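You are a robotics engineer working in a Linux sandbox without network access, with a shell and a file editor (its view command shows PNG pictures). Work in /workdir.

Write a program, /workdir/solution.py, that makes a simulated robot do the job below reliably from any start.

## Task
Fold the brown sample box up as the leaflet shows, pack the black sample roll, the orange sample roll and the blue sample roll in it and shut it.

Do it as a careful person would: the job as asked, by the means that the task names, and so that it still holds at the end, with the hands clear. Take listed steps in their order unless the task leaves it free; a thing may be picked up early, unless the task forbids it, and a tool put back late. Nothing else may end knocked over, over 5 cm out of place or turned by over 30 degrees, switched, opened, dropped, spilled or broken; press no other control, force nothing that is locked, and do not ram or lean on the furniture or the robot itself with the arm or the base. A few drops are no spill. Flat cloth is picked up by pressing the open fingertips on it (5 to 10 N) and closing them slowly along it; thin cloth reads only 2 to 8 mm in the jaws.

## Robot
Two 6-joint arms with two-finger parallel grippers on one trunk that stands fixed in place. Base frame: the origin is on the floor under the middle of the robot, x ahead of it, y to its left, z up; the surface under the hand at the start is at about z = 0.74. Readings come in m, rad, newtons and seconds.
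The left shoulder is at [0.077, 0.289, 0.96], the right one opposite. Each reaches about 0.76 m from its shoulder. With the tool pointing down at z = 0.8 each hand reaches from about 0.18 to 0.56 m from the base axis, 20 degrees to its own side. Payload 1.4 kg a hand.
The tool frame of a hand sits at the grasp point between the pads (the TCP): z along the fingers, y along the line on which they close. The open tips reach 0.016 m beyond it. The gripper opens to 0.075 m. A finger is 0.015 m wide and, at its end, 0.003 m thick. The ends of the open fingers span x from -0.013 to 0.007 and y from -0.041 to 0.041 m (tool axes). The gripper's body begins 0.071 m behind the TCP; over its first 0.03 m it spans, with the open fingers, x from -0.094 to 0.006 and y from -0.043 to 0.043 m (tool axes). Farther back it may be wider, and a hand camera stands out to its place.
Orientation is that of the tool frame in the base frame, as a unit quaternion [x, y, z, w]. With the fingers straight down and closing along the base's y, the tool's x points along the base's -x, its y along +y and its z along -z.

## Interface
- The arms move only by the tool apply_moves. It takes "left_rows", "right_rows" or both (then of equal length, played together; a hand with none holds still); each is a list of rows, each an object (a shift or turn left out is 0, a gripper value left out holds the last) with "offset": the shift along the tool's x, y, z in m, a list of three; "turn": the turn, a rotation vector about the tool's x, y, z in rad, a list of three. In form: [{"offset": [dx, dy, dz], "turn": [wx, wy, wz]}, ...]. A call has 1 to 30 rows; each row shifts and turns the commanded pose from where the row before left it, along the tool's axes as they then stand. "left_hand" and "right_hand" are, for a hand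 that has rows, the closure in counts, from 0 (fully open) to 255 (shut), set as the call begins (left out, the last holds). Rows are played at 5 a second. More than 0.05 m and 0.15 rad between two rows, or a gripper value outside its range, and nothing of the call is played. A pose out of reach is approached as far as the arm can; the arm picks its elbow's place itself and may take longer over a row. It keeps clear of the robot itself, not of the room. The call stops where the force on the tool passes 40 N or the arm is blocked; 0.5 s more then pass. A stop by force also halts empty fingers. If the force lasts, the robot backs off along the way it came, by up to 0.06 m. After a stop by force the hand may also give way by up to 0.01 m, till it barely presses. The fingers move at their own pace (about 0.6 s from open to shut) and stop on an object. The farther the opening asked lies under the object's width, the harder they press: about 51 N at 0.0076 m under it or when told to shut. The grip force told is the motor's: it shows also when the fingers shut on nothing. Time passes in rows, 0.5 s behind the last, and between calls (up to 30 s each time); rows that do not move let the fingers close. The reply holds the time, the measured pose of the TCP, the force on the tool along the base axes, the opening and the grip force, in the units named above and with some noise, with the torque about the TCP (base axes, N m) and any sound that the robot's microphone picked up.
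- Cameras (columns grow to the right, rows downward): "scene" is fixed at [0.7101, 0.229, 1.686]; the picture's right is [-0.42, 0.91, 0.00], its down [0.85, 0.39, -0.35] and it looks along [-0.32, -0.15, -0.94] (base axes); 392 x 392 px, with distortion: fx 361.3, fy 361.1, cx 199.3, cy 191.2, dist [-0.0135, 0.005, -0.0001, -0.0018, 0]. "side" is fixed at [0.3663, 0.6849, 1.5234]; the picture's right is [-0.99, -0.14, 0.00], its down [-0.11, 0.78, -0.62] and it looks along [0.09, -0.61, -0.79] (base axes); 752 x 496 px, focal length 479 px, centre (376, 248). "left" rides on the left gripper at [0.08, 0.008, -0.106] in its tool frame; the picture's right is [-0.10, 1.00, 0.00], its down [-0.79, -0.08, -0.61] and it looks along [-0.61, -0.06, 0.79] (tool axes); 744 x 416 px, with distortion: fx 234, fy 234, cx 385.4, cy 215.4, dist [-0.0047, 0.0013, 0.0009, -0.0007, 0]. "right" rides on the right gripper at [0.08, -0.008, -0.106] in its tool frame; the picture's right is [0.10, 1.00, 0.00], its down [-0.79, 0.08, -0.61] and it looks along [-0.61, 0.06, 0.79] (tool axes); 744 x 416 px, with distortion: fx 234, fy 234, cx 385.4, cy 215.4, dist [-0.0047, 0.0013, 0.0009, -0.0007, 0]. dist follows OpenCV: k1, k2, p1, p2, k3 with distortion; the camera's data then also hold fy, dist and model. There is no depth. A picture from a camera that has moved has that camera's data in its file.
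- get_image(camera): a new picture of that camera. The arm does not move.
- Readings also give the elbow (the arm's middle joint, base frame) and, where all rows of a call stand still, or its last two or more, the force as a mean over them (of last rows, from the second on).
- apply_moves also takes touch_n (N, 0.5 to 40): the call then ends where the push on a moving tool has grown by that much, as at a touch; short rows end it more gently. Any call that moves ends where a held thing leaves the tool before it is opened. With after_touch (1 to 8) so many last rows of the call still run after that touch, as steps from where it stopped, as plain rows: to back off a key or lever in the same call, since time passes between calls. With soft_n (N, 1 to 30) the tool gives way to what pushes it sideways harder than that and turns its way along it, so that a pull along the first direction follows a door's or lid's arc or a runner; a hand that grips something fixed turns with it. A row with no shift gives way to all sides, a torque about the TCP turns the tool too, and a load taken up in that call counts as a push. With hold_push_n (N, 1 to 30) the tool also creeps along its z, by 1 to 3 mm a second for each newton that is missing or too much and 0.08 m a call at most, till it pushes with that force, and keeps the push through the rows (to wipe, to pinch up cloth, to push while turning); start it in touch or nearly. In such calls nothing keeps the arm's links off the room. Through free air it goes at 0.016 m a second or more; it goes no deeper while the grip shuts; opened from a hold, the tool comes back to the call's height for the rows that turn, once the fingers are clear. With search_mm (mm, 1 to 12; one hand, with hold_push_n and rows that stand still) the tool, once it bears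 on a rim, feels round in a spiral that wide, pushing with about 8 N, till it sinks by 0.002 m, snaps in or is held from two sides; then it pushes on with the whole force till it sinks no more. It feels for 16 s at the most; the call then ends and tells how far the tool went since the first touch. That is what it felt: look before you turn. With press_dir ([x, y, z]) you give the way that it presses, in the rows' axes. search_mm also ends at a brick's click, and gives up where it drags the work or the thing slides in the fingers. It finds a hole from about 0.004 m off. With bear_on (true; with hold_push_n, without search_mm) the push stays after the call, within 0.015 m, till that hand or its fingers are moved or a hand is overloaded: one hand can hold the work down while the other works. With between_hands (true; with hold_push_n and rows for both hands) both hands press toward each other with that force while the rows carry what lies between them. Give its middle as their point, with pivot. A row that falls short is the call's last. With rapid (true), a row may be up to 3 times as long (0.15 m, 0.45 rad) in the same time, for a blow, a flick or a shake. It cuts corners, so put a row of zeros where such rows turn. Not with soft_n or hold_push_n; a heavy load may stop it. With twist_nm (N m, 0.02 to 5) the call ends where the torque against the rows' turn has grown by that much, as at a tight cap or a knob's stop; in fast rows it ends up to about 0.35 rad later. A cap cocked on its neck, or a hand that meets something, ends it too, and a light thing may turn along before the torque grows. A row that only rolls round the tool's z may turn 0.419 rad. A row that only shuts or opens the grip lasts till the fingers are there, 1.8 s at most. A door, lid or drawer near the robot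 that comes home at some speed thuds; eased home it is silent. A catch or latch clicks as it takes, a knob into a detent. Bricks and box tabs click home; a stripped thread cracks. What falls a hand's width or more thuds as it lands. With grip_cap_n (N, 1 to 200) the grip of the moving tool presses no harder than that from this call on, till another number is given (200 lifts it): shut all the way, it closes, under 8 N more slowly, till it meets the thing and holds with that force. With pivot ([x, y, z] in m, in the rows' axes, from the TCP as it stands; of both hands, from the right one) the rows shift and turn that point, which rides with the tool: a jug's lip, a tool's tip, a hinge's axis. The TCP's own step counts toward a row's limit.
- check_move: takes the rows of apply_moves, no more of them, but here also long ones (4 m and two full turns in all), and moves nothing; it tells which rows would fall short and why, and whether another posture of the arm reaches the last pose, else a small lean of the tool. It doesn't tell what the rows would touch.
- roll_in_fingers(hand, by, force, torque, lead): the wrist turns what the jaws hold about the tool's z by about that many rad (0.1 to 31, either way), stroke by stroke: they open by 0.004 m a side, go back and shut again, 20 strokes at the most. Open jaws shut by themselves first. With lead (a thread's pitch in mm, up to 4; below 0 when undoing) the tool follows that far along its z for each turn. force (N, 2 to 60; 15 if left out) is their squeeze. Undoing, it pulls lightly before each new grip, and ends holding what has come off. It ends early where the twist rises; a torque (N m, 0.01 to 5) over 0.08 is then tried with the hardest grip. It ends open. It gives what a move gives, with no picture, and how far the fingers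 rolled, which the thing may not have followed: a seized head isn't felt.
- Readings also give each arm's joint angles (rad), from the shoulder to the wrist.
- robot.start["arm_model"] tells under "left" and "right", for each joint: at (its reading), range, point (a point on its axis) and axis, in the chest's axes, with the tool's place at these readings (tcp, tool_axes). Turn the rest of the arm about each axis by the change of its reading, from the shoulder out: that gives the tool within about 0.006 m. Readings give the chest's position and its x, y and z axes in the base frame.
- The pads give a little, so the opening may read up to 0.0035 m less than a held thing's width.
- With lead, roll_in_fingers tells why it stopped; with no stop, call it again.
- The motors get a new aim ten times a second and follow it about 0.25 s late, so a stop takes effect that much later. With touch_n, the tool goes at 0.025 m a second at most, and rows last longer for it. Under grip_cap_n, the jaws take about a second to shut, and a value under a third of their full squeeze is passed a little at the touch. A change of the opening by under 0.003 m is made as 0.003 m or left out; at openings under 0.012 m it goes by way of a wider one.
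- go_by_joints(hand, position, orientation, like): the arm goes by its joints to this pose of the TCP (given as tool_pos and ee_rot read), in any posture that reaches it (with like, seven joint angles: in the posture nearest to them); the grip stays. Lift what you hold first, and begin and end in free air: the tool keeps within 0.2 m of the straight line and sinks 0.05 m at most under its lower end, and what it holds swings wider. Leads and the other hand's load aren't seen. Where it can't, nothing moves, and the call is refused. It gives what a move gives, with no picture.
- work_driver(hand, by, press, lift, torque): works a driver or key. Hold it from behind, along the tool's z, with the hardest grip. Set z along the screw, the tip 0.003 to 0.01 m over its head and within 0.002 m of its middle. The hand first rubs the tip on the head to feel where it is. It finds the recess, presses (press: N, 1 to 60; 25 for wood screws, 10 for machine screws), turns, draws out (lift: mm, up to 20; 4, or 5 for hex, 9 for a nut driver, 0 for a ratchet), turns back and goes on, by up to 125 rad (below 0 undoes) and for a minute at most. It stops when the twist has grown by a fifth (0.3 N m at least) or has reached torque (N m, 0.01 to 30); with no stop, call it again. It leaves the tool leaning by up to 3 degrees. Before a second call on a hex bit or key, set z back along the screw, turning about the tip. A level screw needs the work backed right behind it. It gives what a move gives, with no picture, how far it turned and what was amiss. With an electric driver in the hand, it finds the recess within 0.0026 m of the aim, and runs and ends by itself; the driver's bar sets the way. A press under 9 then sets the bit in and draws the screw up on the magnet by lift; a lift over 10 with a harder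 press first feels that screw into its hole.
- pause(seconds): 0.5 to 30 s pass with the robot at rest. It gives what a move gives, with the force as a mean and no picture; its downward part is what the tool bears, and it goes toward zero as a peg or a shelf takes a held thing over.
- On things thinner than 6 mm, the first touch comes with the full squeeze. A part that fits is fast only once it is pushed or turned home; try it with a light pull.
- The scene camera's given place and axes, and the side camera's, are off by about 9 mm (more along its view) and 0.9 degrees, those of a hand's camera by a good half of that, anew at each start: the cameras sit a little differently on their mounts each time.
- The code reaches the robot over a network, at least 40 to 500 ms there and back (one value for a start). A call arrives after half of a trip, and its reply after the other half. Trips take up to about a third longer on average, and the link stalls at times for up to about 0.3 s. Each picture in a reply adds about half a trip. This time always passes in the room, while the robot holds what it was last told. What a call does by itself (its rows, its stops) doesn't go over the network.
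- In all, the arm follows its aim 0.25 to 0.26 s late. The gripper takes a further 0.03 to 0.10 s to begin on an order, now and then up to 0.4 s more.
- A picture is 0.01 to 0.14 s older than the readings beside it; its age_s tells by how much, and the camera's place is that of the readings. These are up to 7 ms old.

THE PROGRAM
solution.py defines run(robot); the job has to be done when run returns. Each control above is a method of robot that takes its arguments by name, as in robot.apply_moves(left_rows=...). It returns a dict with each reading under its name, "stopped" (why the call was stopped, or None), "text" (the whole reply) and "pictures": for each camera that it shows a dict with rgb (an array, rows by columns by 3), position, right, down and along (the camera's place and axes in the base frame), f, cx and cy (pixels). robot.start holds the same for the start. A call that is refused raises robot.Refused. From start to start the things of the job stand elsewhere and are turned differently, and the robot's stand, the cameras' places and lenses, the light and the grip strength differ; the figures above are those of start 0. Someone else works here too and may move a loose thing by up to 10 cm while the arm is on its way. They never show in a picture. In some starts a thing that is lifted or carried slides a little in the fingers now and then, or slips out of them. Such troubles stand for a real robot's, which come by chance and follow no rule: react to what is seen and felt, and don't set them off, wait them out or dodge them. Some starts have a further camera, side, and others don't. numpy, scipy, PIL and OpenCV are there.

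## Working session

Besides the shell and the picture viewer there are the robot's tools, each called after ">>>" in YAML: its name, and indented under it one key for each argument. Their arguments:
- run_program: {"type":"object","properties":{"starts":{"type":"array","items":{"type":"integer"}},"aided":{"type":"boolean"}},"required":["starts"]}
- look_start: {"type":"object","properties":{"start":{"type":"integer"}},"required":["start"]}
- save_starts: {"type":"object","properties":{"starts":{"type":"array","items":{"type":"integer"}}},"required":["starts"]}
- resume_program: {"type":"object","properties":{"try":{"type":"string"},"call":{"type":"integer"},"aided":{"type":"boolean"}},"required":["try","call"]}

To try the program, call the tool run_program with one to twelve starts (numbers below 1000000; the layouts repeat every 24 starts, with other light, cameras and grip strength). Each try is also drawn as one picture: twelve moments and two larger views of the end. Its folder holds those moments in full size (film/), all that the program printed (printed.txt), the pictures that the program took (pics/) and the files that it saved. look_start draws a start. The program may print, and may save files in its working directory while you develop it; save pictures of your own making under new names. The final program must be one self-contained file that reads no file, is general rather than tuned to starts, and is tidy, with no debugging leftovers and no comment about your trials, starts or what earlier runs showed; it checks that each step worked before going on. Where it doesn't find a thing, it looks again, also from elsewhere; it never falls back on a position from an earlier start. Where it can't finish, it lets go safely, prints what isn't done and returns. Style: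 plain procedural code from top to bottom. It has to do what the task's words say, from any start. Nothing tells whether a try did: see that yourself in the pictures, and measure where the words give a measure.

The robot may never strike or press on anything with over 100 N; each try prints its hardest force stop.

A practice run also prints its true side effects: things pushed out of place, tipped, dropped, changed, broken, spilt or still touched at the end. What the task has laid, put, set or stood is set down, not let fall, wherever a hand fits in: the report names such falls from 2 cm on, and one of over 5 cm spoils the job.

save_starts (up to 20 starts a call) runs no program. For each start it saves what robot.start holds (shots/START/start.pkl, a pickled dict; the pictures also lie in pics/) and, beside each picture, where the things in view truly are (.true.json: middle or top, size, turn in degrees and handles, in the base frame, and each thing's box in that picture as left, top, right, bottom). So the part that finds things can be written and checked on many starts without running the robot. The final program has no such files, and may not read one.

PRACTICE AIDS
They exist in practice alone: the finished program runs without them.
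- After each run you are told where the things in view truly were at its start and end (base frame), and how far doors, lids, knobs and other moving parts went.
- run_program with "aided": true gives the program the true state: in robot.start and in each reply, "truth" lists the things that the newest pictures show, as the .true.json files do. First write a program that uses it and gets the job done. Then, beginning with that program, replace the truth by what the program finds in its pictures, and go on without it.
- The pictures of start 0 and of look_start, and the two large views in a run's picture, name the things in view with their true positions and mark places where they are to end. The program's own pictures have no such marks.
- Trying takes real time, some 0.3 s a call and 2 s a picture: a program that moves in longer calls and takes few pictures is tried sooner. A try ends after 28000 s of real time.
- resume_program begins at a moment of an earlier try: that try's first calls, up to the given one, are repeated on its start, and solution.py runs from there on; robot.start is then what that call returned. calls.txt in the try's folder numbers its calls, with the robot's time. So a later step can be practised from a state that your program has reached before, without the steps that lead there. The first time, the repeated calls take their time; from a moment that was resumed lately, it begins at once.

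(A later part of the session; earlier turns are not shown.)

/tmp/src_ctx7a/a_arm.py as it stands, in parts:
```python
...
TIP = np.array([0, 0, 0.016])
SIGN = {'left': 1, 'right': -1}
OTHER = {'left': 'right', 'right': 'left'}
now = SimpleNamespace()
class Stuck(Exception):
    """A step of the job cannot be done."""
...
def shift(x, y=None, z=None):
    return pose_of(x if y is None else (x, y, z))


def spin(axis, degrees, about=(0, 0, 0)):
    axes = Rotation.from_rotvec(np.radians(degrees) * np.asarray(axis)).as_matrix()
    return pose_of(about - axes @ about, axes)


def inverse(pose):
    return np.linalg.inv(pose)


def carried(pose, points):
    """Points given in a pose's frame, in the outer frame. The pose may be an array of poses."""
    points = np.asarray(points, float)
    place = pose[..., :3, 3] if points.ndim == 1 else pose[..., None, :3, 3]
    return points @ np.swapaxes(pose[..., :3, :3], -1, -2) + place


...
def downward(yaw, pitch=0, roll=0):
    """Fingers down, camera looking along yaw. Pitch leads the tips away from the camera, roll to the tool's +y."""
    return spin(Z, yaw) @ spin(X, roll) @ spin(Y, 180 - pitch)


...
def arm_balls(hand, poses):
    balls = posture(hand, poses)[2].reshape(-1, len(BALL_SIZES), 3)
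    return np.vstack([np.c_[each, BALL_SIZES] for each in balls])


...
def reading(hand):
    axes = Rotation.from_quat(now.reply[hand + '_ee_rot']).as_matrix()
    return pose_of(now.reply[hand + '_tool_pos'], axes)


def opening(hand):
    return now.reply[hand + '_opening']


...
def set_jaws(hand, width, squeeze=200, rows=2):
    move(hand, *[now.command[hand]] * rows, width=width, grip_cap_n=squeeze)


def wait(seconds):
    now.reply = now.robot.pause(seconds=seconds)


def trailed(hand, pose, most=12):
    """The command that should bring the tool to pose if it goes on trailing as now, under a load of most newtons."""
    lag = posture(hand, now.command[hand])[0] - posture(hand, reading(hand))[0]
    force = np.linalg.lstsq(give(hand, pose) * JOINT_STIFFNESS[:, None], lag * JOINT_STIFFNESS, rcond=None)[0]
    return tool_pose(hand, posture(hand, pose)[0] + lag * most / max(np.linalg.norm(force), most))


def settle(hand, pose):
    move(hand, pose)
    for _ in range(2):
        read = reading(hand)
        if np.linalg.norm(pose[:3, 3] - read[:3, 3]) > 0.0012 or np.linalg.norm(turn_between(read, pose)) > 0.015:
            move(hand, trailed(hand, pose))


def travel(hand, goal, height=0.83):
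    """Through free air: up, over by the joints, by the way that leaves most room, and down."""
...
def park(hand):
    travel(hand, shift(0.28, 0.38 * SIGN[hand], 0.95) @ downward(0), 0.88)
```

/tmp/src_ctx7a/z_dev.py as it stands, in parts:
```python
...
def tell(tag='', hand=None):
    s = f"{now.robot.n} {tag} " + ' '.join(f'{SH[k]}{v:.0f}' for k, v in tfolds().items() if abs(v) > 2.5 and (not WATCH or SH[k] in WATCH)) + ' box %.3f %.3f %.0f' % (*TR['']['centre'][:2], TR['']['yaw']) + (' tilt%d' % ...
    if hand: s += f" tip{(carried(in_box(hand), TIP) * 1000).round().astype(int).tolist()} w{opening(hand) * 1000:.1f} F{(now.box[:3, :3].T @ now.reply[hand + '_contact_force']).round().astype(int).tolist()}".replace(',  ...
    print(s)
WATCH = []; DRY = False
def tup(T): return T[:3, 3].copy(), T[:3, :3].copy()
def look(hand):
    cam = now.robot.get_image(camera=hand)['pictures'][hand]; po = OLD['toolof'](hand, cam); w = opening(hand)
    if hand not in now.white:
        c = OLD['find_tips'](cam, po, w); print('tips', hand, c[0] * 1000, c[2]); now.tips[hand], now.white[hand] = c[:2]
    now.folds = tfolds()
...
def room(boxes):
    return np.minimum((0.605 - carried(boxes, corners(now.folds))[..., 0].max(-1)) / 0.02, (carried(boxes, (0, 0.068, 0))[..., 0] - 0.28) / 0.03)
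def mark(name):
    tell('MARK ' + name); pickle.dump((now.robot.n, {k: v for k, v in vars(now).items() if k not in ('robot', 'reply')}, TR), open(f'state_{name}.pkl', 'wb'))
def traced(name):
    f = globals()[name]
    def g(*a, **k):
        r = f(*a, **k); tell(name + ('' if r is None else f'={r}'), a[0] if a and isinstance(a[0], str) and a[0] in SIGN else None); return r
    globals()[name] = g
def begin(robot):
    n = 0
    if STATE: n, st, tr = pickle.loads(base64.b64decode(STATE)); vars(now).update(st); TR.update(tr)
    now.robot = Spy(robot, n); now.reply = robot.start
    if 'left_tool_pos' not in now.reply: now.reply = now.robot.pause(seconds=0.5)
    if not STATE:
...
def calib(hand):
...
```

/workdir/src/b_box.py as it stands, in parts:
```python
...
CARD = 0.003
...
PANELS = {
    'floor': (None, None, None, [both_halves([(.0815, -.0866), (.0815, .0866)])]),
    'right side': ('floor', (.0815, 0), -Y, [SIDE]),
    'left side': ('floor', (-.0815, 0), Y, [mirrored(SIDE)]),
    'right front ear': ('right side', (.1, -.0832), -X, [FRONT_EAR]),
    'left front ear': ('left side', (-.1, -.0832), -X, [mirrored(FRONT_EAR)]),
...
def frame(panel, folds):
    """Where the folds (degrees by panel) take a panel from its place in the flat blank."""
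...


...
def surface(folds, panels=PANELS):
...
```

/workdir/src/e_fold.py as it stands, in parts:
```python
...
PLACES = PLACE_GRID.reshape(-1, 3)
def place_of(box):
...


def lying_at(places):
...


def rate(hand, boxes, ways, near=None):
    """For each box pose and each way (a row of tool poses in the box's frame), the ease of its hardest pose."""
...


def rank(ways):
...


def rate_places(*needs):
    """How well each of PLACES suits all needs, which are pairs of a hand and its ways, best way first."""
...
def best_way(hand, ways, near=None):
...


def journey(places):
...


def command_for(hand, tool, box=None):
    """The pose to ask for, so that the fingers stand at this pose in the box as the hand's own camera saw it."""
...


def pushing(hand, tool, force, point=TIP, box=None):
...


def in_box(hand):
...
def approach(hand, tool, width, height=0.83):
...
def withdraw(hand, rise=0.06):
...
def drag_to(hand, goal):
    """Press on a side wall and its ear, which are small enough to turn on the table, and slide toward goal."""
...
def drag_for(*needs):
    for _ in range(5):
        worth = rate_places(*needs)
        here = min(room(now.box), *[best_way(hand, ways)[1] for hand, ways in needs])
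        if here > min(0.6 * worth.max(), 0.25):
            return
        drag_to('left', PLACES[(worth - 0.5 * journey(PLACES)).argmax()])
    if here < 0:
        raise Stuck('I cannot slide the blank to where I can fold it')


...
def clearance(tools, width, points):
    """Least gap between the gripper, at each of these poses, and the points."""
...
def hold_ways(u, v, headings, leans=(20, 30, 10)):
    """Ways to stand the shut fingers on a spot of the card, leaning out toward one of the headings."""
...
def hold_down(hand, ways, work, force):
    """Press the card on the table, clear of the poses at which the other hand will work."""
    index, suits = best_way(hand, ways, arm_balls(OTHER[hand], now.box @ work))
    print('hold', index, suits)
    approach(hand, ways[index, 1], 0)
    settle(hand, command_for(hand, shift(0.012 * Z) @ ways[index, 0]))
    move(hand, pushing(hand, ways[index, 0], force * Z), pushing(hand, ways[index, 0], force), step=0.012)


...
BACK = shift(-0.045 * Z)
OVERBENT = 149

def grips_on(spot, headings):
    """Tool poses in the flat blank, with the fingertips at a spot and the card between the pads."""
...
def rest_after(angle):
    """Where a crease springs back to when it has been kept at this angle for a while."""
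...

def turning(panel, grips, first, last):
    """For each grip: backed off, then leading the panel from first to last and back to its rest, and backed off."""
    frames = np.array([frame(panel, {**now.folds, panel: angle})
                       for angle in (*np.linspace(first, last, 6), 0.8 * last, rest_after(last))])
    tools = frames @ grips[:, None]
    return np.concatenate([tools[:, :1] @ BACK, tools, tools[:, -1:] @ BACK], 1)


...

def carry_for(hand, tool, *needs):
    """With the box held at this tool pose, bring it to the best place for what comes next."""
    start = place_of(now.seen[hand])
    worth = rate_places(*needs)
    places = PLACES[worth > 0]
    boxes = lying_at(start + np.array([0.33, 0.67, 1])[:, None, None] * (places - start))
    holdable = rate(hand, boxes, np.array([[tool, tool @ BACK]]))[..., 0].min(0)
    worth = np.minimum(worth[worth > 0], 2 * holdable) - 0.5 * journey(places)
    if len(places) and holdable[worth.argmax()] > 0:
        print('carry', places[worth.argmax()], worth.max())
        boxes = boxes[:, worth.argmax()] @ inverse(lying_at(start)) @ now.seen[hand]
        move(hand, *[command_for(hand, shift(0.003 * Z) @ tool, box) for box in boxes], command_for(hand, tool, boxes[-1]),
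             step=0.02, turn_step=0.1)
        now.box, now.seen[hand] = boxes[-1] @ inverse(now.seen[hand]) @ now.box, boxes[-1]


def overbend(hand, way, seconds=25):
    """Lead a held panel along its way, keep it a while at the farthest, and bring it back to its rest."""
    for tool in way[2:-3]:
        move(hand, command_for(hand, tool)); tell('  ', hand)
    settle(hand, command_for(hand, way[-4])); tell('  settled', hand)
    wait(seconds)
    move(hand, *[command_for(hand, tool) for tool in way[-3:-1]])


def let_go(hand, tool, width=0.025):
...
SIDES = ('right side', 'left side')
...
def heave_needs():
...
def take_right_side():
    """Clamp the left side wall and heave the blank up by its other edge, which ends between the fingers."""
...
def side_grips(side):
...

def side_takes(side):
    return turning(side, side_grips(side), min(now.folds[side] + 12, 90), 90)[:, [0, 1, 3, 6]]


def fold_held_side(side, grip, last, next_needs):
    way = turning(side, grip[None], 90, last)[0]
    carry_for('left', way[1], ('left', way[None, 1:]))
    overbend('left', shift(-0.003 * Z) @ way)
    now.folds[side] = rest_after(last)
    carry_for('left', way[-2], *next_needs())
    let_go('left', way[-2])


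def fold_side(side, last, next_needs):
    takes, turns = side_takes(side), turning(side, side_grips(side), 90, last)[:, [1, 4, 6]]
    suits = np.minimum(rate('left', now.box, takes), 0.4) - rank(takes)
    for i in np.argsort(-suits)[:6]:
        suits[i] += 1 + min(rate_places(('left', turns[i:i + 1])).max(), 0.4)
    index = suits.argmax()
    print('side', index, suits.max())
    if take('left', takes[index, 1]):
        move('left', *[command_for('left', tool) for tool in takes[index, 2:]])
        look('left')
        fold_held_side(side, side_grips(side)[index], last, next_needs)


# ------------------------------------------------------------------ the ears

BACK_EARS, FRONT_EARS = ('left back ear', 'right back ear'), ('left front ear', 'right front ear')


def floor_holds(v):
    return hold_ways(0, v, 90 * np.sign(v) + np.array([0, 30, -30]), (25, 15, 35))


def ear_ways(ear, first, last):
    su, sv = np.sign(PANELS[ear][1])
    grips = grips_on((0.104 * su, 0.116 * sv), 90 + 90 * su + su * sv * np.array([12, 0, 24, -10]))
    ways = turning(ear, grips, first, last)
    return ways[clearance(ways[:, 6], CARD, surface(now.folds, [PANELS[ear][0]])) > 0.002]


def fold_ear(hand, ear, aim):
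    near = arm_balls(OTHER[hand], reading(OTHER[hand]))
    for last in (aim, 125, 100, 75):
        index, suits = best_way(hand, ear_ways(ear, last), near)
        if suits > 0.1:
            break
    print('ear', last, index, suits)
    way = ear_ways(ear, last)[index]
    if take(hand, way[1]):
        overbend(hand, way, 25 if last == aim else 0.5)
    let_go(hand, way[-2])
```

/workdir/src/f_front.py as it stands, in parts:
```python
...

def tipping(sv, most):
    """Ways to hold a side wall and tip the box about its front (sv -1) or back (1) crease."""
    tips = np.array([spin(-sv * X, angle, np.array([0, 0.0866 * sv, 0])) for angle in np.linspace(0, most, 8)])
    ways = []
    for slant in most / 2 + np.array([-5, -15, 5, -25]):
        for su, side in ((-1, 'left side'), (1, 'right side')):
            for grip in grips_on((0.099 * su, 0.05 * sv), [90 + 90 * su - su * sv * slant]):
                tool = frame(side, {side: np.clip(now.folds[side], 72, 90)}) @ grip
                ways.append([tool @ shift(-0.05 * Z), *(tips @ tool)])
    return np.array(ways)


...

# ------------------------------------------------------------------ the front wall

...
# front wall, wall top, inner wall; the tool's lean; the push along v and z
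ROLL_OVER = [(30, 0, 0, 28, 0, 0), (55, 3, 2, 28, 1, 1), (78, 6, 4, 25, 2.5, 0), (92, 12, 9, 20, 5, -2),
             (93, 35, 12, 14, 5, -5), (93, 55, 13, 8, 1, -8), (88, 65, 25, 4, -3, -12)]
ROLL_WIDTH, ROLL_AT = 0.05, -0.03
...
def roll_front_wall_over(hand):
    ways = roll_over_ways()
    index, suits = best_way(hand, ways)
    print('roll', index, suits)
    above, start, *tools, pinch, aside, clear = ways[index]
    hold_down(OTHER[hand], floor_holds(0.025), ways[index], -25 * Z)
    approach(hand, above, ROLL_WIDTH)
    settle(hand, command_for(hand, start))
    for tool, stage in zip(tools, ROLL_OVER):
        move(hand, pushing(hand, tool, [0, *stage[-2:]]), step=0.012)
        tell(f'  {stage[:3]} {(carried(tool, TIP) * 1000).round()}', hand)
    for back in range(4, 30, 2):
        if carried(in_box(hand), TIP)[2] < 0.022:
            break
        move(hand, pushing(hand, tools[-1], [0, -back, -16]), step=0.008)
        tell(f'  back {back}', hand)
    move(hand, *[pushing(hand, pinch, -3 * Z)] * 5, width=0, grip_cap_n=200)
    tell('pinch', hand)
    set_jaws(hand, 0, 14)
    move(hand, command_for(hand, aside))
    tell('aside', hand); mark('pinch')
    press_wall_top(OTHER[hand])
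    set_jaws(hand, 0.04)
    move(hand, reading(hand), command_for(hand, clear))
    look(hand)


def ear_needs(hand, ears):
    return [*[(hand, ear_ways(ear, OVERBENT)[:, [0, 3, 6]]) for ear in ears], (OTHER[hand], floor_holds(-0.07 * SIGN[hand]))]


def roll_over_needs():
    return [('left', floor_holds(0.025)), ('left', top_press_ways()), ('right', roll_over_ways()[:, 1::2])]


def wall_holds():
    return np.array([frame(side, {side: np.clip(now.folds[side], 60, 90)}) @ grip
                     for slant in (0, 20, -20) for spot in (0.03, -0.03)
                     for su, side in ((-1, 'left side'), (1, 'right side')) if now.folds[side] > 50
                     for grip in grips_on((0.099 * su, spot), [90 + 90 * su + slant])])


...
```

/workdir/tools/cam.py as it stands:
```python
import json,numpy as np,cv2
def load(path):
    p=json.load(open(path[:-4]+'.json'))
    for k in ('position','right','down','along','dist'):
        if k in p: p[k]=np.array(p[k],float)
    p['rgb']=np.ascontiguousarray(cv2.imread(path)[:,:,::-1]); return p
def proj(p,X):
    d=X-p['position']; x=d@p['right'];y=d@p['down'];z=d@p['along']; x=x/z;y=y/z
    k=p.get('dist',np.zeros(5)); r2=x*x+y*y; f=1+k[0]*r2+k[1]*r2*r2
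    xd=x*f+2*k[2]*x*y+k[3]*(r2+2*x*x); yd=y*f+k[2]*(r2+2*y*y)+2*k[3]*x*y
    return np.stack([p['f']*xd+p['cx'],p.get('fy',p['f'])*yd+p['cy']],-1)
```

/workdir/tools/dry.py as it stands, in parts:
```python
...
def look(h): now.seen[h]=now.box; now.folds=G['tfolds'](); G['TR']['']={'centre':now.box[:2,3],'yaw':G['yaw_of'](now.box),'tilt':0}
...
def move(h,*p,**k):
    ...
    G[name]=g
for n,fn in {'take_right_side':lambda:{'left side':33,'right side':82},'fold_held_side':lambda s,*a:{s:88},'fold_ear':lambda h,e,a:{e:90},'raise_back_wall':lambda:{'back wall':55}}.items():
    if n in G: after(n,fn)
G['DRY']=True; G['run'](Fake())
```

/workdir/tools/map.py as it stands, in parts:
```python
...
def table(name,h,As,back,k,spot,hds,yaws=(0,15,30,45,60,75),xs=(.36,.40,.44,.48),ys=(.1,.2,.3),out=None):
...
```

```bash
cd /workdir; cp -r src /tmp/src_ctx8a; python3 - <<'E'
p='src/e_fold.py'; s=open(p).read()
a=s.index("def turning(panel"); b=s.index("def carry_for(")
s=s[:a]+'''def leading(panel, grips, stages):
    """For each grip: backed off and at the panel where it is, through stages of the folds, and backed off again."""
    tools = np.array([frame(panel, {**now.folds, **stage}) for stage in stages]) @ grips[:, None]
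    entry = tools[:, :1].copy()
    entry[..., :3, 3] += carried(frame(panel, now.folds) @ grips[:, None], TIP) - carried(entry, TIP)
    return np.concatenate([entry @ BACK, entry, tools, tools[:, -1:] @ BACK], 1)


def turning(panel, grips, first, last):
    return leading(panel, grips, [{panel: angle} for angle in (*np.linspace(first, last, 6), 0.8 * last, rest_after(last))])


def take(hand, panel, tool, width=0.03):
    """Bring the open jaws over a panel, following it if it is seen elsewhere, and shut them. True if they hold it."""
    grip = inverse(frame(panel, now.folds)) @ tool
    approach(hand, tool @ BACK, width)
    settle(hand, command_for(hand, frame(panel, now.folds) @ grip @ shift(-0.03 * Z)))
    look(hand)
    move(hand, trailed(hand, command_for(hand, frame(panel, now.folds) @ grip)), step=0.015)
    set_jaws(hand, 0, 60, 4)
    return opening(hand) > 0.001


'''+s[b:]
s=s.replace('''def overbend(hand, way, seconds=25):
    """Lead a held panel along its way, keep it a while at the farthest, and bring it back to its rest."""
    for tool in way[2:-3]:
        move(hand, command_for(hand, tool)); tell('  ', hand)
    settle(hand, command_for(hand, way[-4])); tell('  settled', hand)
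    wait(seconds)
''','''def overbend(hand, way, seconds=20, follow=True):
    """Lead a held panel along its way, keep it a while at the farthest, and bring it back to its rest."""
    move(hand, *[command_for(hand, tool) for tool in way[3:-3]]); tell('  there', hand)
    if follow:
        look(hand)
    settle(hand, command_for(hand, way[-4])); tell('  settled', hand)
    wait(seconds)
''')
s=s.replace("OVERBENT = 149","OVERBENT, SLACK = 148, 15")
a=s.index("def side_takes(side):"); b=s.index("# ------------------------------------------------------------------ the ears")
s=s[:a]+'''def side_takes(side):
    return turning(side, side_grips(side), min(now.folds[side] + SLACK, 90), 90)[:, [0, 1, 4, 7]]


def fold_held_side(side, grip, last, next_needs):
    way = turning(side, grip[None], 90, last)[0]
    carry_for('left', way[2], ('left', way[None, 2:]))
    overbend('left', shift(-0.003 * Z) @ way, follow=False)
    now.folds[side] = rest_after(last)
    carry_for('left', way[-2], *next_needs())
    let_go('left', way[-2])


def fold_side(side, last, next_needs):
    takes, turns = side_takes(side), turning(side, side_grips(side), 90, last)[:, [2, 5, 7]]
    suits = np.minimum(rate('left', now.box, takes), 0.4) - rank(takes)
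    for i in np.argsort(-suits)[:6]:
        suits[i] += 1 + min(rate_places(('left', turns[i:i + 1])).max(), 0.4)
    index = suits.argmax()
    print('side', index, suits.max())
    if take('left', side, takes[index, 1]):
        move('left', *[command_for('left', tool) for tool in takes[index, 2:]])
        look('left')
        fold_held_side(side, side_grips(side)[index], last, next_needs)


def wall_grips(slants):
    return np.array([frame(side, {side: np.clip(now.folds[side], 72, 90)}) @ grip
                     for slant, v in slants for su, side in zip((1, -1), SIDES) if now.folds[side] > 50
                     for grip in grips_on((0.099 * su, v), [90 + 90 * su + su * slant])])


def side_at(tool):
    return SIDES[int(tool[0, 3] < 0)]


def suits_now(*needs):
    here = min(room(now.box), *[best_way(hand, ways)[1] for hand, ways in needs])
    return here > min(0.6 * rate_places(*needs).max(), 0.25)


def move_box_for(*needs):
    """Take the box by a side wall and set it where it suits the needs."""
    for _ in range(3):
        if suits_now(*needs):
            return
        start, goal = place_of(now.box), PLACES[(rate_places(*needs) - 0.5 * journey(PLACES)).argmax()]
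        tools = wall_grips([(slant, v) for slant in (0, 20, -20) for v in (0.03, -0.03)])
        ways, boxes = np.stack([tools, tools @ BACK], 1), lying_at(np.linspace(start, goal, 5))
        worth = {hand: np.minimum.accumulate(rate(hand, boxes, ways)).clip(0, 0.5).sum(0) - rank(ways) for hand in SIGN}
        hand = max(SIGN, key=lambda hand: worth[hand].max())
        tool = tools[worth[hand].argmax()]
        park(OTHER[hand])
        if take(hand, side_at(tool), tool):
            carry_for(hand, tool, *needs)
        let_go(hand, tool, 0.035)


'''+s[b:]
s=s.replace('''        worth = rate_places(*needs)
        here = min(room(now.box), *[best_way(hand, ways)[1] for hand, ways in needs])
        if here > min(0.6 * worth.max(), 0.25):
            return
        drag_to('left', PLACES[(worth - 0.5 * journey(PLACES)).argmax()])
    if here < 0:
        raise Stuck('I cannot slide the blank to where I can fold it')
''','''        if suits_now(*needs):
            return
        drag_to('left', PLACES[(rate_places(*needs) - 0.5 * journey(PLACES)).argmax()])
''')
a=s.index("def ear_ways(")
s=s[:a]+'''def ear_ways(ear, first, last):
    su, sv = np.sign(PANELS[ear][1])
    grips = grips_on((0.104 * su, 0.116 * sv), 90 + 90 * su + su * sv * np.array([12, 0, 24, -10]))
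    ways = turning(ear, grips, first, last)
    return ways[clearance(ways[:, -4], CARD, surface(now.folds, [PANELS[ear][0]])) > 0.002]


def ear_needs(hand, ears):
    return [*[(hand, ear_ways(ear, -8, OVERBENT)[:, [2, 4, 6, 7]]) for ear in ears],
            (OTHER[hand], floor_holds(-0.07 * SIGN[hand]))]


def best_ear_way(hand, ear, aim, near=None):
    for last in (aim, 125, 100, 75):
        ways = ear_ways(ear, now.folds[ear] + SLACK, last)
        index, suits = best_way(hand, ways, near)
        if suits > 0.05:
            break
    print('ear', last, index, suits)
    return ways[index], last


def fold_ears(hand, ears, aim, enough):
    move_box_for(*ear_needs(hand, ears))
    park(hand)
    work = np.vstack([best_ear_way(hand, ear, aim)[0] for ear in ears])
    hold_down(OTHER[hand], floor_holds(-0.07 * SIGN[hand]), work, -18 * Z)
    for ear in ears:
        for _ in range(3):
            way, last = best_ear_way(hand, ear, aim, arm_balls(OTHER[hand], reading(OTHER[hand])))
            if take(hand, ear, way[1]):
                overbend(hand, way, 15 if last == aim else 0.5)
            let_go(hand, way[-2]); tell('ear', hand)
            if now.folds[ear] > enough:
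                break
    park(hand)
    withdraw(OTHER[hand])
'''
open(p,'w').write(s)

p='src/f_front.py'; s=open(p).read()
a=s.index("def tipping("); b=s.index("# ------------------------------------------------------------------ the front wall")
s=s[:a]+'''def tipping_ways():
    """Ways to hold a side wall and tip the box forward about its front crease."""
    tips = np.array([spin(X, angle, np.array([0, -0.0866, 0])) for angle in np.linspace(0, 55, 6)])
    grips = wall_grips([(slant, -0.05) for slant in (22, 12, 32, 0)])
    return np.concatenate([grips[:, None] @ BACK, tips @ grips[:, None]], 1)


def tip_box(hand, *needs):
    """Tip the box onto its front wall: the table bends that wall, which then stays off the table."""
    index, suits = best_way(hand, tipping_ways())
    print('tip', index, suits)
    tools = tipping_ways()[index, 1:]
    park(OTHER[hand])
    if take(hand, side_at(tools[0]), tools[0]):
        for i, tool in enumerate(tools[1:]):
            move(hand, pushing(hand, tool, -min(3 + i, 6) * Z))
            tell('  tip', hand)
        wait(8)
        move(hand, *[command_for(hand, tool) for tool in tools[::-1]])
        carry_for(hand, tools[0], *needs)
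    let_go(hand, tools[0], 0.035)


'''+s[b:]
s=s.replace('''ROLL_OVER = [(30, 0, 0, 28, 0, 0), (55, 3, 2, 28, 1, 1), (78, 6, 4, 25, 2.5, 0), (92, 12, 9, 20, 5, -2),
             (93, 35, 12, 14, 5, -5), (93, 55, 13, 8, 1, -8), (88, 65, 25, 4, -3, -12)]''','''ROLL_OVER = [(18, 0, 0, 28, 0, 0), (36, 1, 1, 28, 0, 1), (55, 3, 2, 28, 1, 1), (76, 6, 4, 25, 2, 0), (88, 14, 9, 20, 3, -1),
             (89, 35, 12, 14, 3, -3), (89, 55, 12, 8, 2, -5), (89, 75, 40, 4, 0, -12)]''')
a=s.index("    for tool, stage in zip(tools, ROLL_OVER):"); b=s.index("    move(hand, *[pushing(hand, pinch")
s=s[:a]+'''    for tool, stage in zip(tools[:-2], ROLL_OVER):
        move(hand, pushing(hand, tool, [0, *stage[-2:]]), step=0.012)
        tell(f'  {stage[:3]} {(carried(tool, TIP) * 1000).round()}', hand)
    for push in np.arange(1.5, -6, -1.5):
        move(hand, pushing(hand, tools[-2], [0, push, -4]), step=0.012); tell(f'  ready {push}', hand)
        move(hand, pushing(hand, tools[-1], [0, push - 1, -12]), step=0.012); tell(f'  down {push}', hand)
        if carried(in_box(hand), TIP)[2] < 0.028:
            break
'''+s[b:]
a=s.index("def ear_needs("); b=s.index("def roll_over_needs")
s=s[:a]+s[b:]
s=s[:s.index("def wall_holds")].rstrip()+'\n'
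open(p,'w').write(s)
p='tools/dry.py'; s=open(p).read()
s=s.replace("'fold_ear':lambda h,e,a:{e:90},","'tip_box':lambda *a:{'front wall':28},")
s=s.replace("G['DRY']=True","""tk=G['take']
def take(h,p,*a):
    r=tk(h,p,*a)
    if 'ear' in p: G['TR'][p]={'now':88}
    return r
G['take']=take
G['DRY']=True""")
s=s.replace("lambda s,*a:{s:88}","lambda s,*a:{s:88,s.replace('side','front ear'):-22,s.replace('side','back ear'):-22}")
open(p,'w').write(s)
E
cat > exp/h7.py <<'E'
for n in ('drag_to','hold_down','fold_held_side','take','move_box_for','tip_box'): traced(n)
def tray(robot):
    park('right'); calib('left'); calib('right'); park('right'); WATCH[:]='LS RS BW'.split()
    drag_for(*heave_needs()); park('left'); mark('placed')
    grip=take_right_side(); mark('heaved')
    if opening('left')<0.001: return
    fold_held_side('right side',grip,OVERBENT,lambda:[('left',side_takes('left side'))]); mark('rs')
    if now.folds['left side']<15: return
    fold_side('left side',OVERBENT,lambda:ear_needs('left',BACK_EARS)); mark('sides'); WATCH[:]='LS RS LBE RBE'.split()
    if min(now.folds[s] for s in SIDES)<60: return
    fold_ears('left',BACK_EARS,150,80); mark('be'); WATCH[:]='LS RS LFE RFE FW WT IW'.split()
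    fold_ears('right',FRONT_EARS,144,78); mark('fe')
    move_box_for(('right',tipping_ways()))
    tip_box('right',*roll_over_needs()); mark('strip')
    move_box_for(*roll_over_needs())
    roll_front_wall_over('right'); mark('fw')
def run(robot):
    begin(robot); tray(robot)
E
./mk h7; for s in 0 ; do echo == $s; python3 tools/dry.py $s 2>&1 | tail -60; done
```

```text
== 0
13 drag_to t23  box 0.390 0.155 5 tip[101,-80,16] w55.0 F[0,0,0]
14 MARK placed t26  box 0.390 0.155 5
heave 7 0.5066666666666666
hold 0 0.6
18 hold_down t38  box 0.390 0.155 5 tip[-127,-88,-59] w2.0 F[0,0,0]
41 MARK heaved t91 LS33 RS82 box 0.390 0.155 5
carry [0.4275 0.13   5.    ] 0.57746530452835
carry [ 0.465  0.13  10.   ] 0.5702995681548754
49 fold_held_side t123 LS33 RS82 box 0.465 0.130 10
49 MARK rs t123 LS33 RS88 box 0.465 0.130 10
side 2 1.7873684210526315
54 take=True t131 LS33 RS88 box 0.465 0.130 10 tip[-99,-40,13] w2.0 F[0,0,0]
carry [ 0.365  0.13  55.   ] 0.46246101647247595
carry [0.39 0.13 0.  ] 0.505
63 fold_held_side t168 LS33 RS88 box 0.390 0.130 0
63 MARK sides t168 LS88 RS88 box 0.390 0.130 0
63 move_box_for t168 LS88 RS88 LBE-22 RBE-22 box 0.390 0.130 0
ear 150 0 0.6
ear 150 1 0.576
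hold 24 -0.021276849644346507
68 hold_down t184 LS88 RS88 LBE-22 RBE-22 box 0.390 0.130 0 tip[-37,-132,-72] w2.0 F[0,0,0]
ear 150 0 0.6
73 take=True t193 LS88 RS88 LBE-22 RBE-22 box 0.390 0.130 0 tip[-95,114,24] w2.0 F[0,0,0]
79 ear t219 LS88 RS88 LBE88 RBE-22 box 0.390 0.130 0 tip[-42,84,69] w25.0 F[0,0,0]
ear 150 1 0.576
84 take=True t228 LS88 RS88 LBE88 RBE-22 box 0.390 0.130 0 tip[95,114,24] w2.0 F[0,0,0]
90 ear t254 LS88 RS88 LBE88 RBE88 box 0.390 0.130 0 tip[42,84,69] w25.0 F[0,0,0]
92 MARK be t258 LS88 RS88 LBE88 RBE88 box 0.390 0.130 0
98 take=True t273 LS88 RS88 LFE-22 RFE-22 box 0.390 0.130 0 tip[82,30,19] w2.0 F[0,0,0]
carry [ 0.365  0.005 20.   ] 0.5062622560800901
101 move_box_for t277 LS88 RS88 LFE-22 RFE-22 box 0.365 0.005 20
ear 144 0 0.6
ear 144 0 0.48399165296781765
hold 25 0.08860319870475536
106 hold_down t288 LS88 RS88 LFE-22 RFE-22 box 0.365 0.005 20 tip[-29,135,-51] w2.0 F[0,0,0]
ear 144 0 0.6
111 take=True t297 LS88 RS88 LFE-22 RFE-22 box 0.365 0.005 20 tip[-95,-114,24] w2.0 F[0,0,0]
117 ear t323 LS88 RS88 LFE88 RFE-22 box 0.365 0.005 20 tip[-42,-86,69] w25.0 F[0,0,0]
ear 144 0 0.48399165296781765
122 take=True t332 LS88 RS88 LFE88 RFE-22 box 0.365 0.005 20 tip[95,-114,24] w2.0 F[0,0,0]
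128 ear t358 LS88 RS88 LFE88 RFE88 box 0.365 0.005 20 tip[42,-86,69] w25.0 F[0,0,0]
130 MARK fe t364 LS88 RS88 LFE88 RFE88 box 0.365 0.005 20
130 move_box_for t364 LS88 RS88 LFE88 RFE88 box 0.365 0.005 20
tip 7 0.49492733320996624
136 take=True t379 LS88 RS88 LFE88 RFE88 box 0.365 0.005 20 tip[-82,-50,19] w2.0 F[0,0,0]
carry [ 0.365  0.005 25.   ] 0.5894870605418305
146 tip_box t400 LS88 RS88 LFE88 RFE88 box 0.365 0.005 25 tip[-84,-41,63] w35.0 F[0,0,0]
146 MARK strip t400 LS88 RS88 LFE88 RFE88 FW28 box 0.365 0.005 25
146 move_box_for t400 LS88 RS88 LFE88 RFE88 FW28 box 0.365 0.005 25
roll 0 0.6
hold 0 0.6
   !!! arms left -0.013
   !!! arms left -0.015
150 hold_down t409 LS88 RS88 LFE88 RFE88 FW28 box 0.365 0.005 25 tip[-29,128,-62] w2.0 F[0,0,0]
162 pinch t428 LS88 RS88 LFE88 RFE88 FW28 box 0.365 0.005 25 tip[-42,-85,7] w2.0 F[0,0,0]
164 aside t431 LS88 RS88 LFE88 RFE88 FW28 box 0.365 0.005 25 tip[-30,-83,15] w2.0 F[0,0,0]
164 MARK pinch t431 LS88 RS88 LFE88 RFE88 FW28 box 0.365 0.005 25
press 31 0.19982853747258394
176 MARK fw t450 LS88 RS88 LFE88 RFE88 FW28 box 0.365 0.005 25
```

```bash
cd /workdir; cat tools/top.py; python3 tools/top.py; ls v
```

```text
exec(open('/workdir/tools/L.py').read())
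I=[]
for s in range(24):
    cam=start(s)['pictures']['scene']
    xs=np.arange(0.9,0.0,-0.004); ys=np.arange(0.62,-0.5,-0.004); X=np.stack([*np.meshgrid(xs,ys,indexing='ij'),np.full((len(xs),len(ys)),Z0)],-1)
    q=project(cam,X); im=sample(cam['rgb'],q)[...,::-1].copy()
    P=lambda x,y:(int((0.62-y)/.004),int((0.9-x)/.004))
    for x in (.2,.4,.6): cv2.line(im,P(x,.62),P(x,.58),(0,0,255),1)
    for p in ((.4,0),(.06,.3),(.06,-.3)): cv2.circle(im,P(*p),2,(0,0,255),-1)
    cv2.putText(im,str(s),(3,14),0,.5,(0,0,255),2); I.append(im)
tile(I,6)
a.png
b.png
scenes0.png
scenes1.png
```

View /workdir/v/a.png

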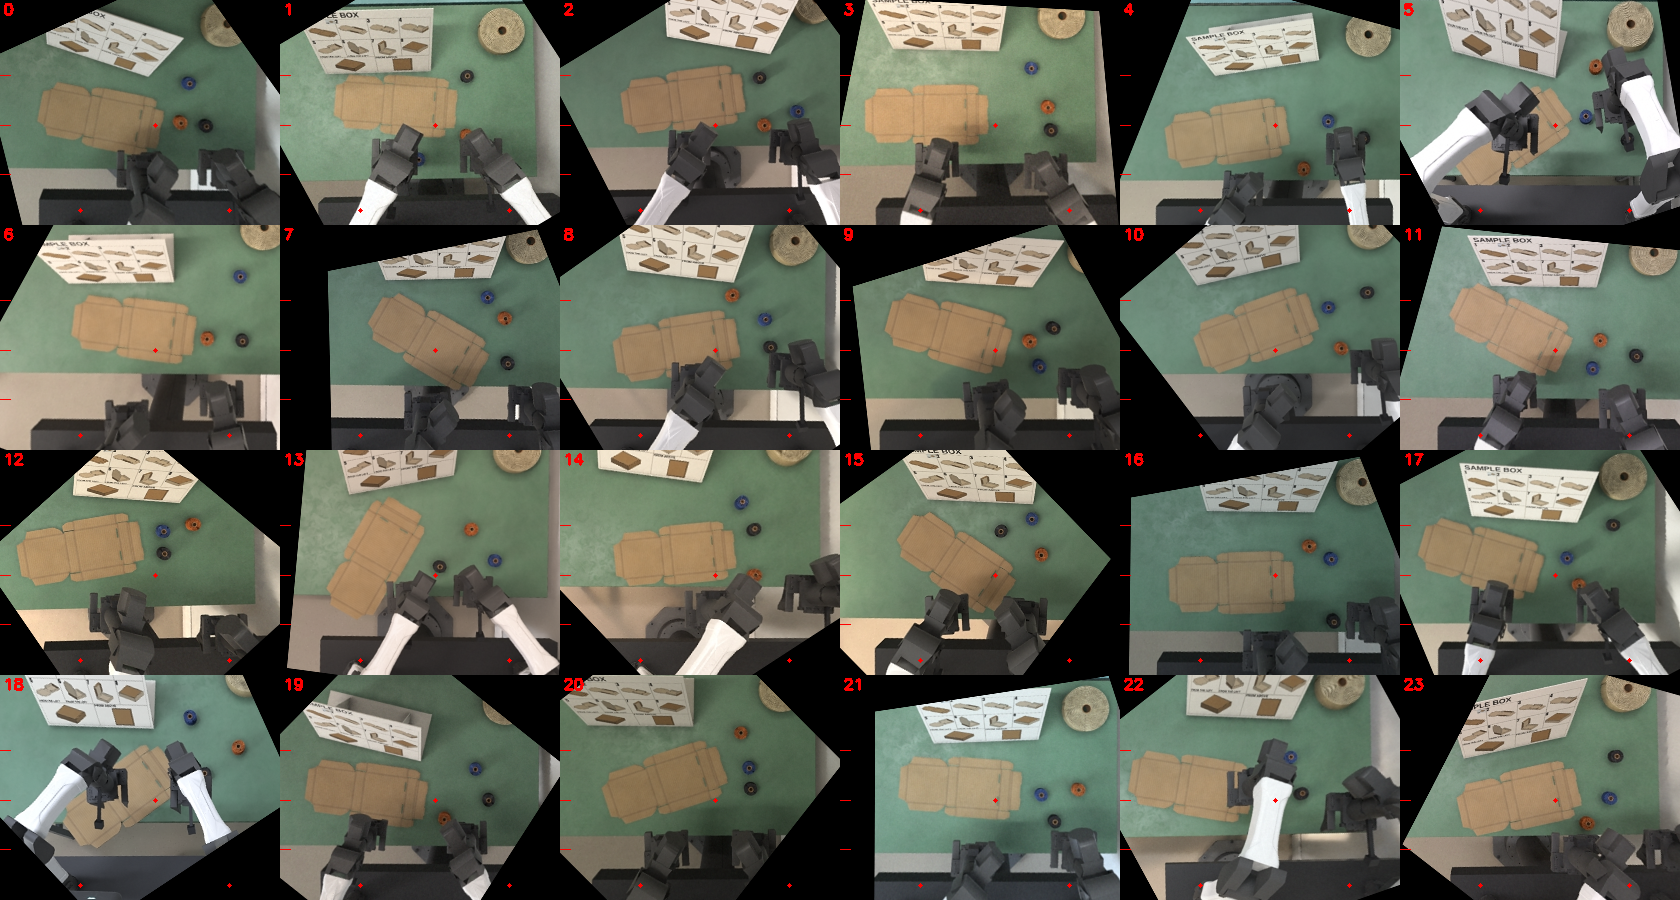

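```bash
cd /workdir; cat tools/L.py; python3 - <<'E'
import json,glob
for s in range(24):
    T={}
    for f in glob.glob(f'/workdir/shots/{s}/pics/*.true.json'):
        d=json.load(open(f)); d=d['things'] if isinstance(d,dict) else d
        for t in d: T[t['name']]=t
    print(s,' '.join('%s(%.2f,%.2f)'%(k[:3],*v['centre'][:2]) for k,v in sorted(T.items()) if 'box' not in k), [v.get('size') for k,v in T.items() if 'roll' in k][:3] if s<4 else '')
E
```

```text
import sys,json,pickle,glob,os
sys.path.insert(0,'/workdir/tools')
exec(open('/workdir/exp/lib.py').read()); exec(open('/workdir/exp/see.py').read())
from cam import load
from kin import readlog
def start(s): return pickle.load(open(f'/workdir/shots/{s}/start.pkl','rb'))
def rpose(r,h): return np.array(r[h+'_tool_pos']),Rot.from_quat(r[h+'_ee_rot']).as_matrix()
POSES=json.load(open('/workdir/tools/poses.json'))
def truebox(s):
    x,y,a=POSES[str(s)] if isinstance(POSES,dict) else POSES[s]; return np.array([x,y,Z0]),Rz(a)
def outline(im,m,col):
    k=im.shape[0]/m.shape[0]; m=cv2.resize(m.astype(np.float32),im.shape[1::-1])>.5
    cv2.drawContours(im,cv2.findContours(m.astype(np.uint8),cv2.RETR_LIST,cv2.CHAIN_APPROX_NONE)[0],-1,col,1)
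def tile(I,c,name='a'):
    while len(I)%c: I.append(0*I[0])
    cv2.imwrite(f'/workdir/v/{name}.png',np.vstack([np.hstack(I[i:i+c]) for i in range(0,len(I),c)]))
def rundir(n): return sorted(glob.glob(f'/workdir/runs/{n:03d}_*'))[0]
def runpics(n,cams=('left','right')):
    "(name, hand, cam, reply, cmd, truth) for each hand picture of a run"
    d=rundir(n); log=readlog(d+'/log.pkl'); th={}; T=[]
    for r,c in log:
        tr=r.get('truth') or []; tr=tr['things'] if isinstance(tr,dict) else tr
        th={**th,**{t['name'].replace('brown sample box','').strip():t for t in tr}}; T.append(th)
    last=0
    for f in sorted(glob.glob(d+'/pics/*.png')):
        h=f[:-4].split('_')[-1]
        if h not in cams or '/000_' in f: continue
        cam=load(f); off=np.array([.08,.008 if h=='left' else -.008,-.106])
        e=[np.linalg.norm(rpose(r,h)[0]+rpose(r,h)[1]@off-cam['position'])+(0 if 'age' in r['text'] or 'icture' in r['text'] else .0003)+(1 if i<=last else 0)+i*1e-6 for i,(r,c) in enumerate(log)]
        last=i=int(np.argmin(e)); yield f.split('/')[-1][:-4],h,cam,log[i][0],log[i][1],T[i]
def thbox(th): return np.r_[th['']['centre'][:2],Z0],Rz(rad(th['']['yaw']))
def thA(th): return {SH[k]:t['now'] for k,t in th.items() if k in SH}
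def ypr(R):
    M=R@T0; return np.degrees([np.arctan2(-M[0,1],M[1,1]),-np.arctan2(-M[2,0],M[2,2]),np.arcsin(M[2,1])])
0 bla(0.39,-0.19) blu(0.56,-0.13) ora(0.41,-0.09) [[0.052, 0.051, 0.025], [0.052, 0.051, 0.025], [0.052, 0.051, 0.025]]
1 bla(0.62,-0.12) blu(0.29,0.07) ora(0.38,-0.12) [[0.052, 0.051, 0.025], [0.052, 0.051, 0.025], [0.052, 0.051, 0.025]]
2 bla(0.58,-0.19) blu(0.45,-0.34) ora(0.40,-0.21) [[0.052, 0.051, 0.025], [0.052, 0.051, 0.025], [0.052, 0.051, 0.025]]
3 bla(0.40,-0.21) blu(0.64,-0.14) ora(0.48,-0.20) [[0.052, 0.051, 0.025], [0.052, 0.051, 0.025], [0.052, 0.051, 0.025]]
4 bla(0.38,-0.34) blu(0.45,-0.20) ora(0.26,-0.10) 
5 bla(0.35,-0.30) blu(0.44,-0.14) ora(0.64,-0.18) 
6 bla(0.45,-0.33) blu(0.70,-0.32) ora(0.46,-0.19) 
7 bla(0.36,-0.28) blu(0.62,-0.20) ora(0.54,-0.27) 
8 bla(0.43,-0.23) blu(0.54,-0.20) ora(0.63,-0.08) 
9 bla(0.49,-0.21) blu(0.34,-0.16) ora(0.44,-0.12) 
10 bla(0.63,-0.34) blu(0.57,-0.19) ora(0.41,-0.24) 
11 bla(0.39,-0.30) blu(0.34,-0.13) ora(0.45,-0.16) 
12 bla(0.47,-0.03) blu(0.56,-0.03) ora(0.58,-0.15) 
13 bla(0.43,-0.02) blu(0.46,-0.23) ora(0.58,-0.14) 
14 bla(0.59,-0.17) blu(0.70,-0.12) ora(0.41,-0.17) 
15 bla(0.57,-0.01) blu(0.61,-0.12) ora(0.47,-0.16) 
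16 bla(0.26,-0.20) blu(0.50,-0.20) ora(0.55,-0.11) 
17 bla(0.60,-0.23) blu(0.47,-0.04) ora(0.37,-0.09) 
18 bla(0.49,-0.19) blu(0.72,-0.14) ora(0.60,-0.32) 
19 bla(0.40,-0.20) blu(0.53,-0.14) ora(0.33,-0.02) 
20 bla(0.45,-0.14) blu(0.53,-0.13) ora(0.67,-0.10) 
21 bla(0.34,-0.24) blu(0.45,-0.19) ora(0.47,-0.34) 
22 bla(0.42,-0.11) blu(0.56,-0.06) ora(0.46,-0.01) 
23 bla(0.58,-0.22) blu(0.41,-0.19) ora(0.31,-0.10) 
```

```bash
cd /workdir; python3 - <<'E'
p='src/e_fold.py'; s=open(p).read()
s=s.replace("""    return hold_ways(0, v, 90 * np.sign(v) + np.array([0, 30, -30]), (25, 15, 35))
""","""    ways = hold_ways(0, v, 90 * np.sign(v) + np.array([0, 30, -30]), (20, 30, 10))
    return ways[clearance(ways[:, 0], 0, surface(now.folds, BACK_EARS + FRONT_EARS)) > 0.005]
""")
s=s.replace("floor_holds(-0.07 * SIGN[hand])","floor_holds(-0.108 * SIGN[hand])")
s=s.replace("""    index, suits = best_way(hand, ways, arm_balls(OTHER[hand], now.box @ work))
    print('hold', index, suits)
""","""    index, suits = best_way(hand, ways, arm_balls(OTHER[hand], now.box @ work))
    print('hold', index, suits)
    park(OTHER[hand])
""")
s=s.replace("""    park(hand)
    work = np.vstack""","""    work = np.vstack""")
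open(p,'w').write(s)
p='src/a_arm.py'; s=open(p).read()
s=s.replace("""    travel(hand, shift(0.28, 0.38 * SIGN[hand], 0.95) @ downward(0), 0.88)
""","""    aside = shift(0.28, 0.38 * SIGN[hand], 0.95) @ downward(0)
    if not np.allclose(now.command[hand], aside):
        travel(hand, aside, 0.88)
""")
open(p,'w').write(s)
E
sed -i "s/; park('left'); mark('placed')/; mark('placed')/" exp/h7.py
./mk h7; for s in 3 7 21 8; do echo == $s; python3 tools/dry.py $s 2>&1 | grep -E "^(hold|ear |tip |roll|press|side|heave|carry|   !!!)" | tr '\n' ';' | sed -E 's/([0-9]\.[0-9]{2})[0-9]+/\1/g'; echo; done
```

```text
== 3
heave 7 0.50;hold 0 0.6;carry [0.44 0.18 5.  ] 0.57;carry [ 0.46  0.18  10.   ] 0.57;side 2 1.78;carry [ 0.36  0.13  55.   ] 0.45;carry [0.39 0.13 0.  ] 0.50;ear 150 0 0.6;ear 150 1 0.57;hold 0 0.6;ear 150 0 0.6;ear 150 1 0.57;carry [ 0.36  0.00 20.   ] 0.50;ear 144 0 0.6;ear 144 0 0.48;hold 0 0.6;ear 144 0 0.6;ear 144 0 0.48;tip 7 0.49;carry [ 0.36  0.00 25.   ] 0.58;roll 0 0.6;hold 0 0.6;press 31 0.19;
== 7
heave 7 0.50;hold 2 0.59;carry [ 0.37 -0.02   20.    ] 0.59;carry [ 0.46  0.10 10.   ] 0.50;side 2 1.78;carry [ 0.36  0.10 55.   ] 0.46;carry [ 0.37  0.10  -5.    ] 0.50;ear 150 0 0.6;ear 150 1 0.57;hold 0 0.6;ear 150 0 0.6;ear 150 1 0.57;carry [ 0.36  0.00 20.   ] 0.51;ear 144 0 0.6;ear 144 0 0.48;hold 0 0.6;ear 144 0 0.6;ear 144 0 0.48;tip 7 0.49;carry [ 0.36  0.00 25.   ] 0.58;roll 0 0.6;hold 0 0.6;press 31 0.19;
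== 21
heave 7 0.50;hold 9 0.56;carry [0.41 0.10 0.   ] 0.57;carry [ 0.46  0.10 10.   ] 0.55;side 2 1.78;carry [ 0.36  0.10 55.   ] 0.46;carry [ 0.37  0.10  -5.    ] 0.50;ear 150 0 0.6;ear 150 1 0.57;hold 0 0.6;ear 150 0 0.6;ear 150 1 0.57;carry [ 0.36  0.00 20.   ] 0.51;ear 144 0 0.6;ear 144 0 0.48;hold 0 0.6;ear 144 0 0.6;ear 144 0 0.48;tip 7 0.49;carry [ 0.36  0.00 25.   ] 0.58;roll 0 0.6;hold 0 0.6;press 31 0.19;
== 8
heave 7 0.50;hold 0 0.6;carry [ 0.39  0.08 15.  ] 0.6;carry [ 0.46  0.10 10.   ] 0.54;side 2 1.78;carry [ 0.36  0.10 55.   ] 0.46;carry [ 0.37  0.10  -5.    ] 0.50;ear 150 0 0.6;ear 150 1 0.57;hold 0 0.6;ear 150 0 0.6;ear 150 1 0.57;carry [ 0.36  0.00 20.   ] 0.51;ear 144 0 0.6;ear 144 0 0.48;hold 0 0.6;ear 144 0 0.6;ear 144 0 0.48;tip 7 0.49;carry [ 0.36  0.00 25.   ] 0.58;roll 0 0.6;hold 0 0.6;press 31 0.19;
```

```bash
cd /workdir; python3 - <<'E'
p='src/z_dev.py'; s=open(p).read()
s=s.replace("WATCH = []; DRY = False\n","""WATCH = []; DRY = False
import builtins
def print(*a):
    if DRY: return builtins.print(*a)
    with open('out.txt', 'a') as f: builtins.print(*[round(x, 2) if isinstance(x, float) else x for x in a], file=f)
""")
open(p,'w').write(s)
E
./mk h7
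```

```text
(no output)
```

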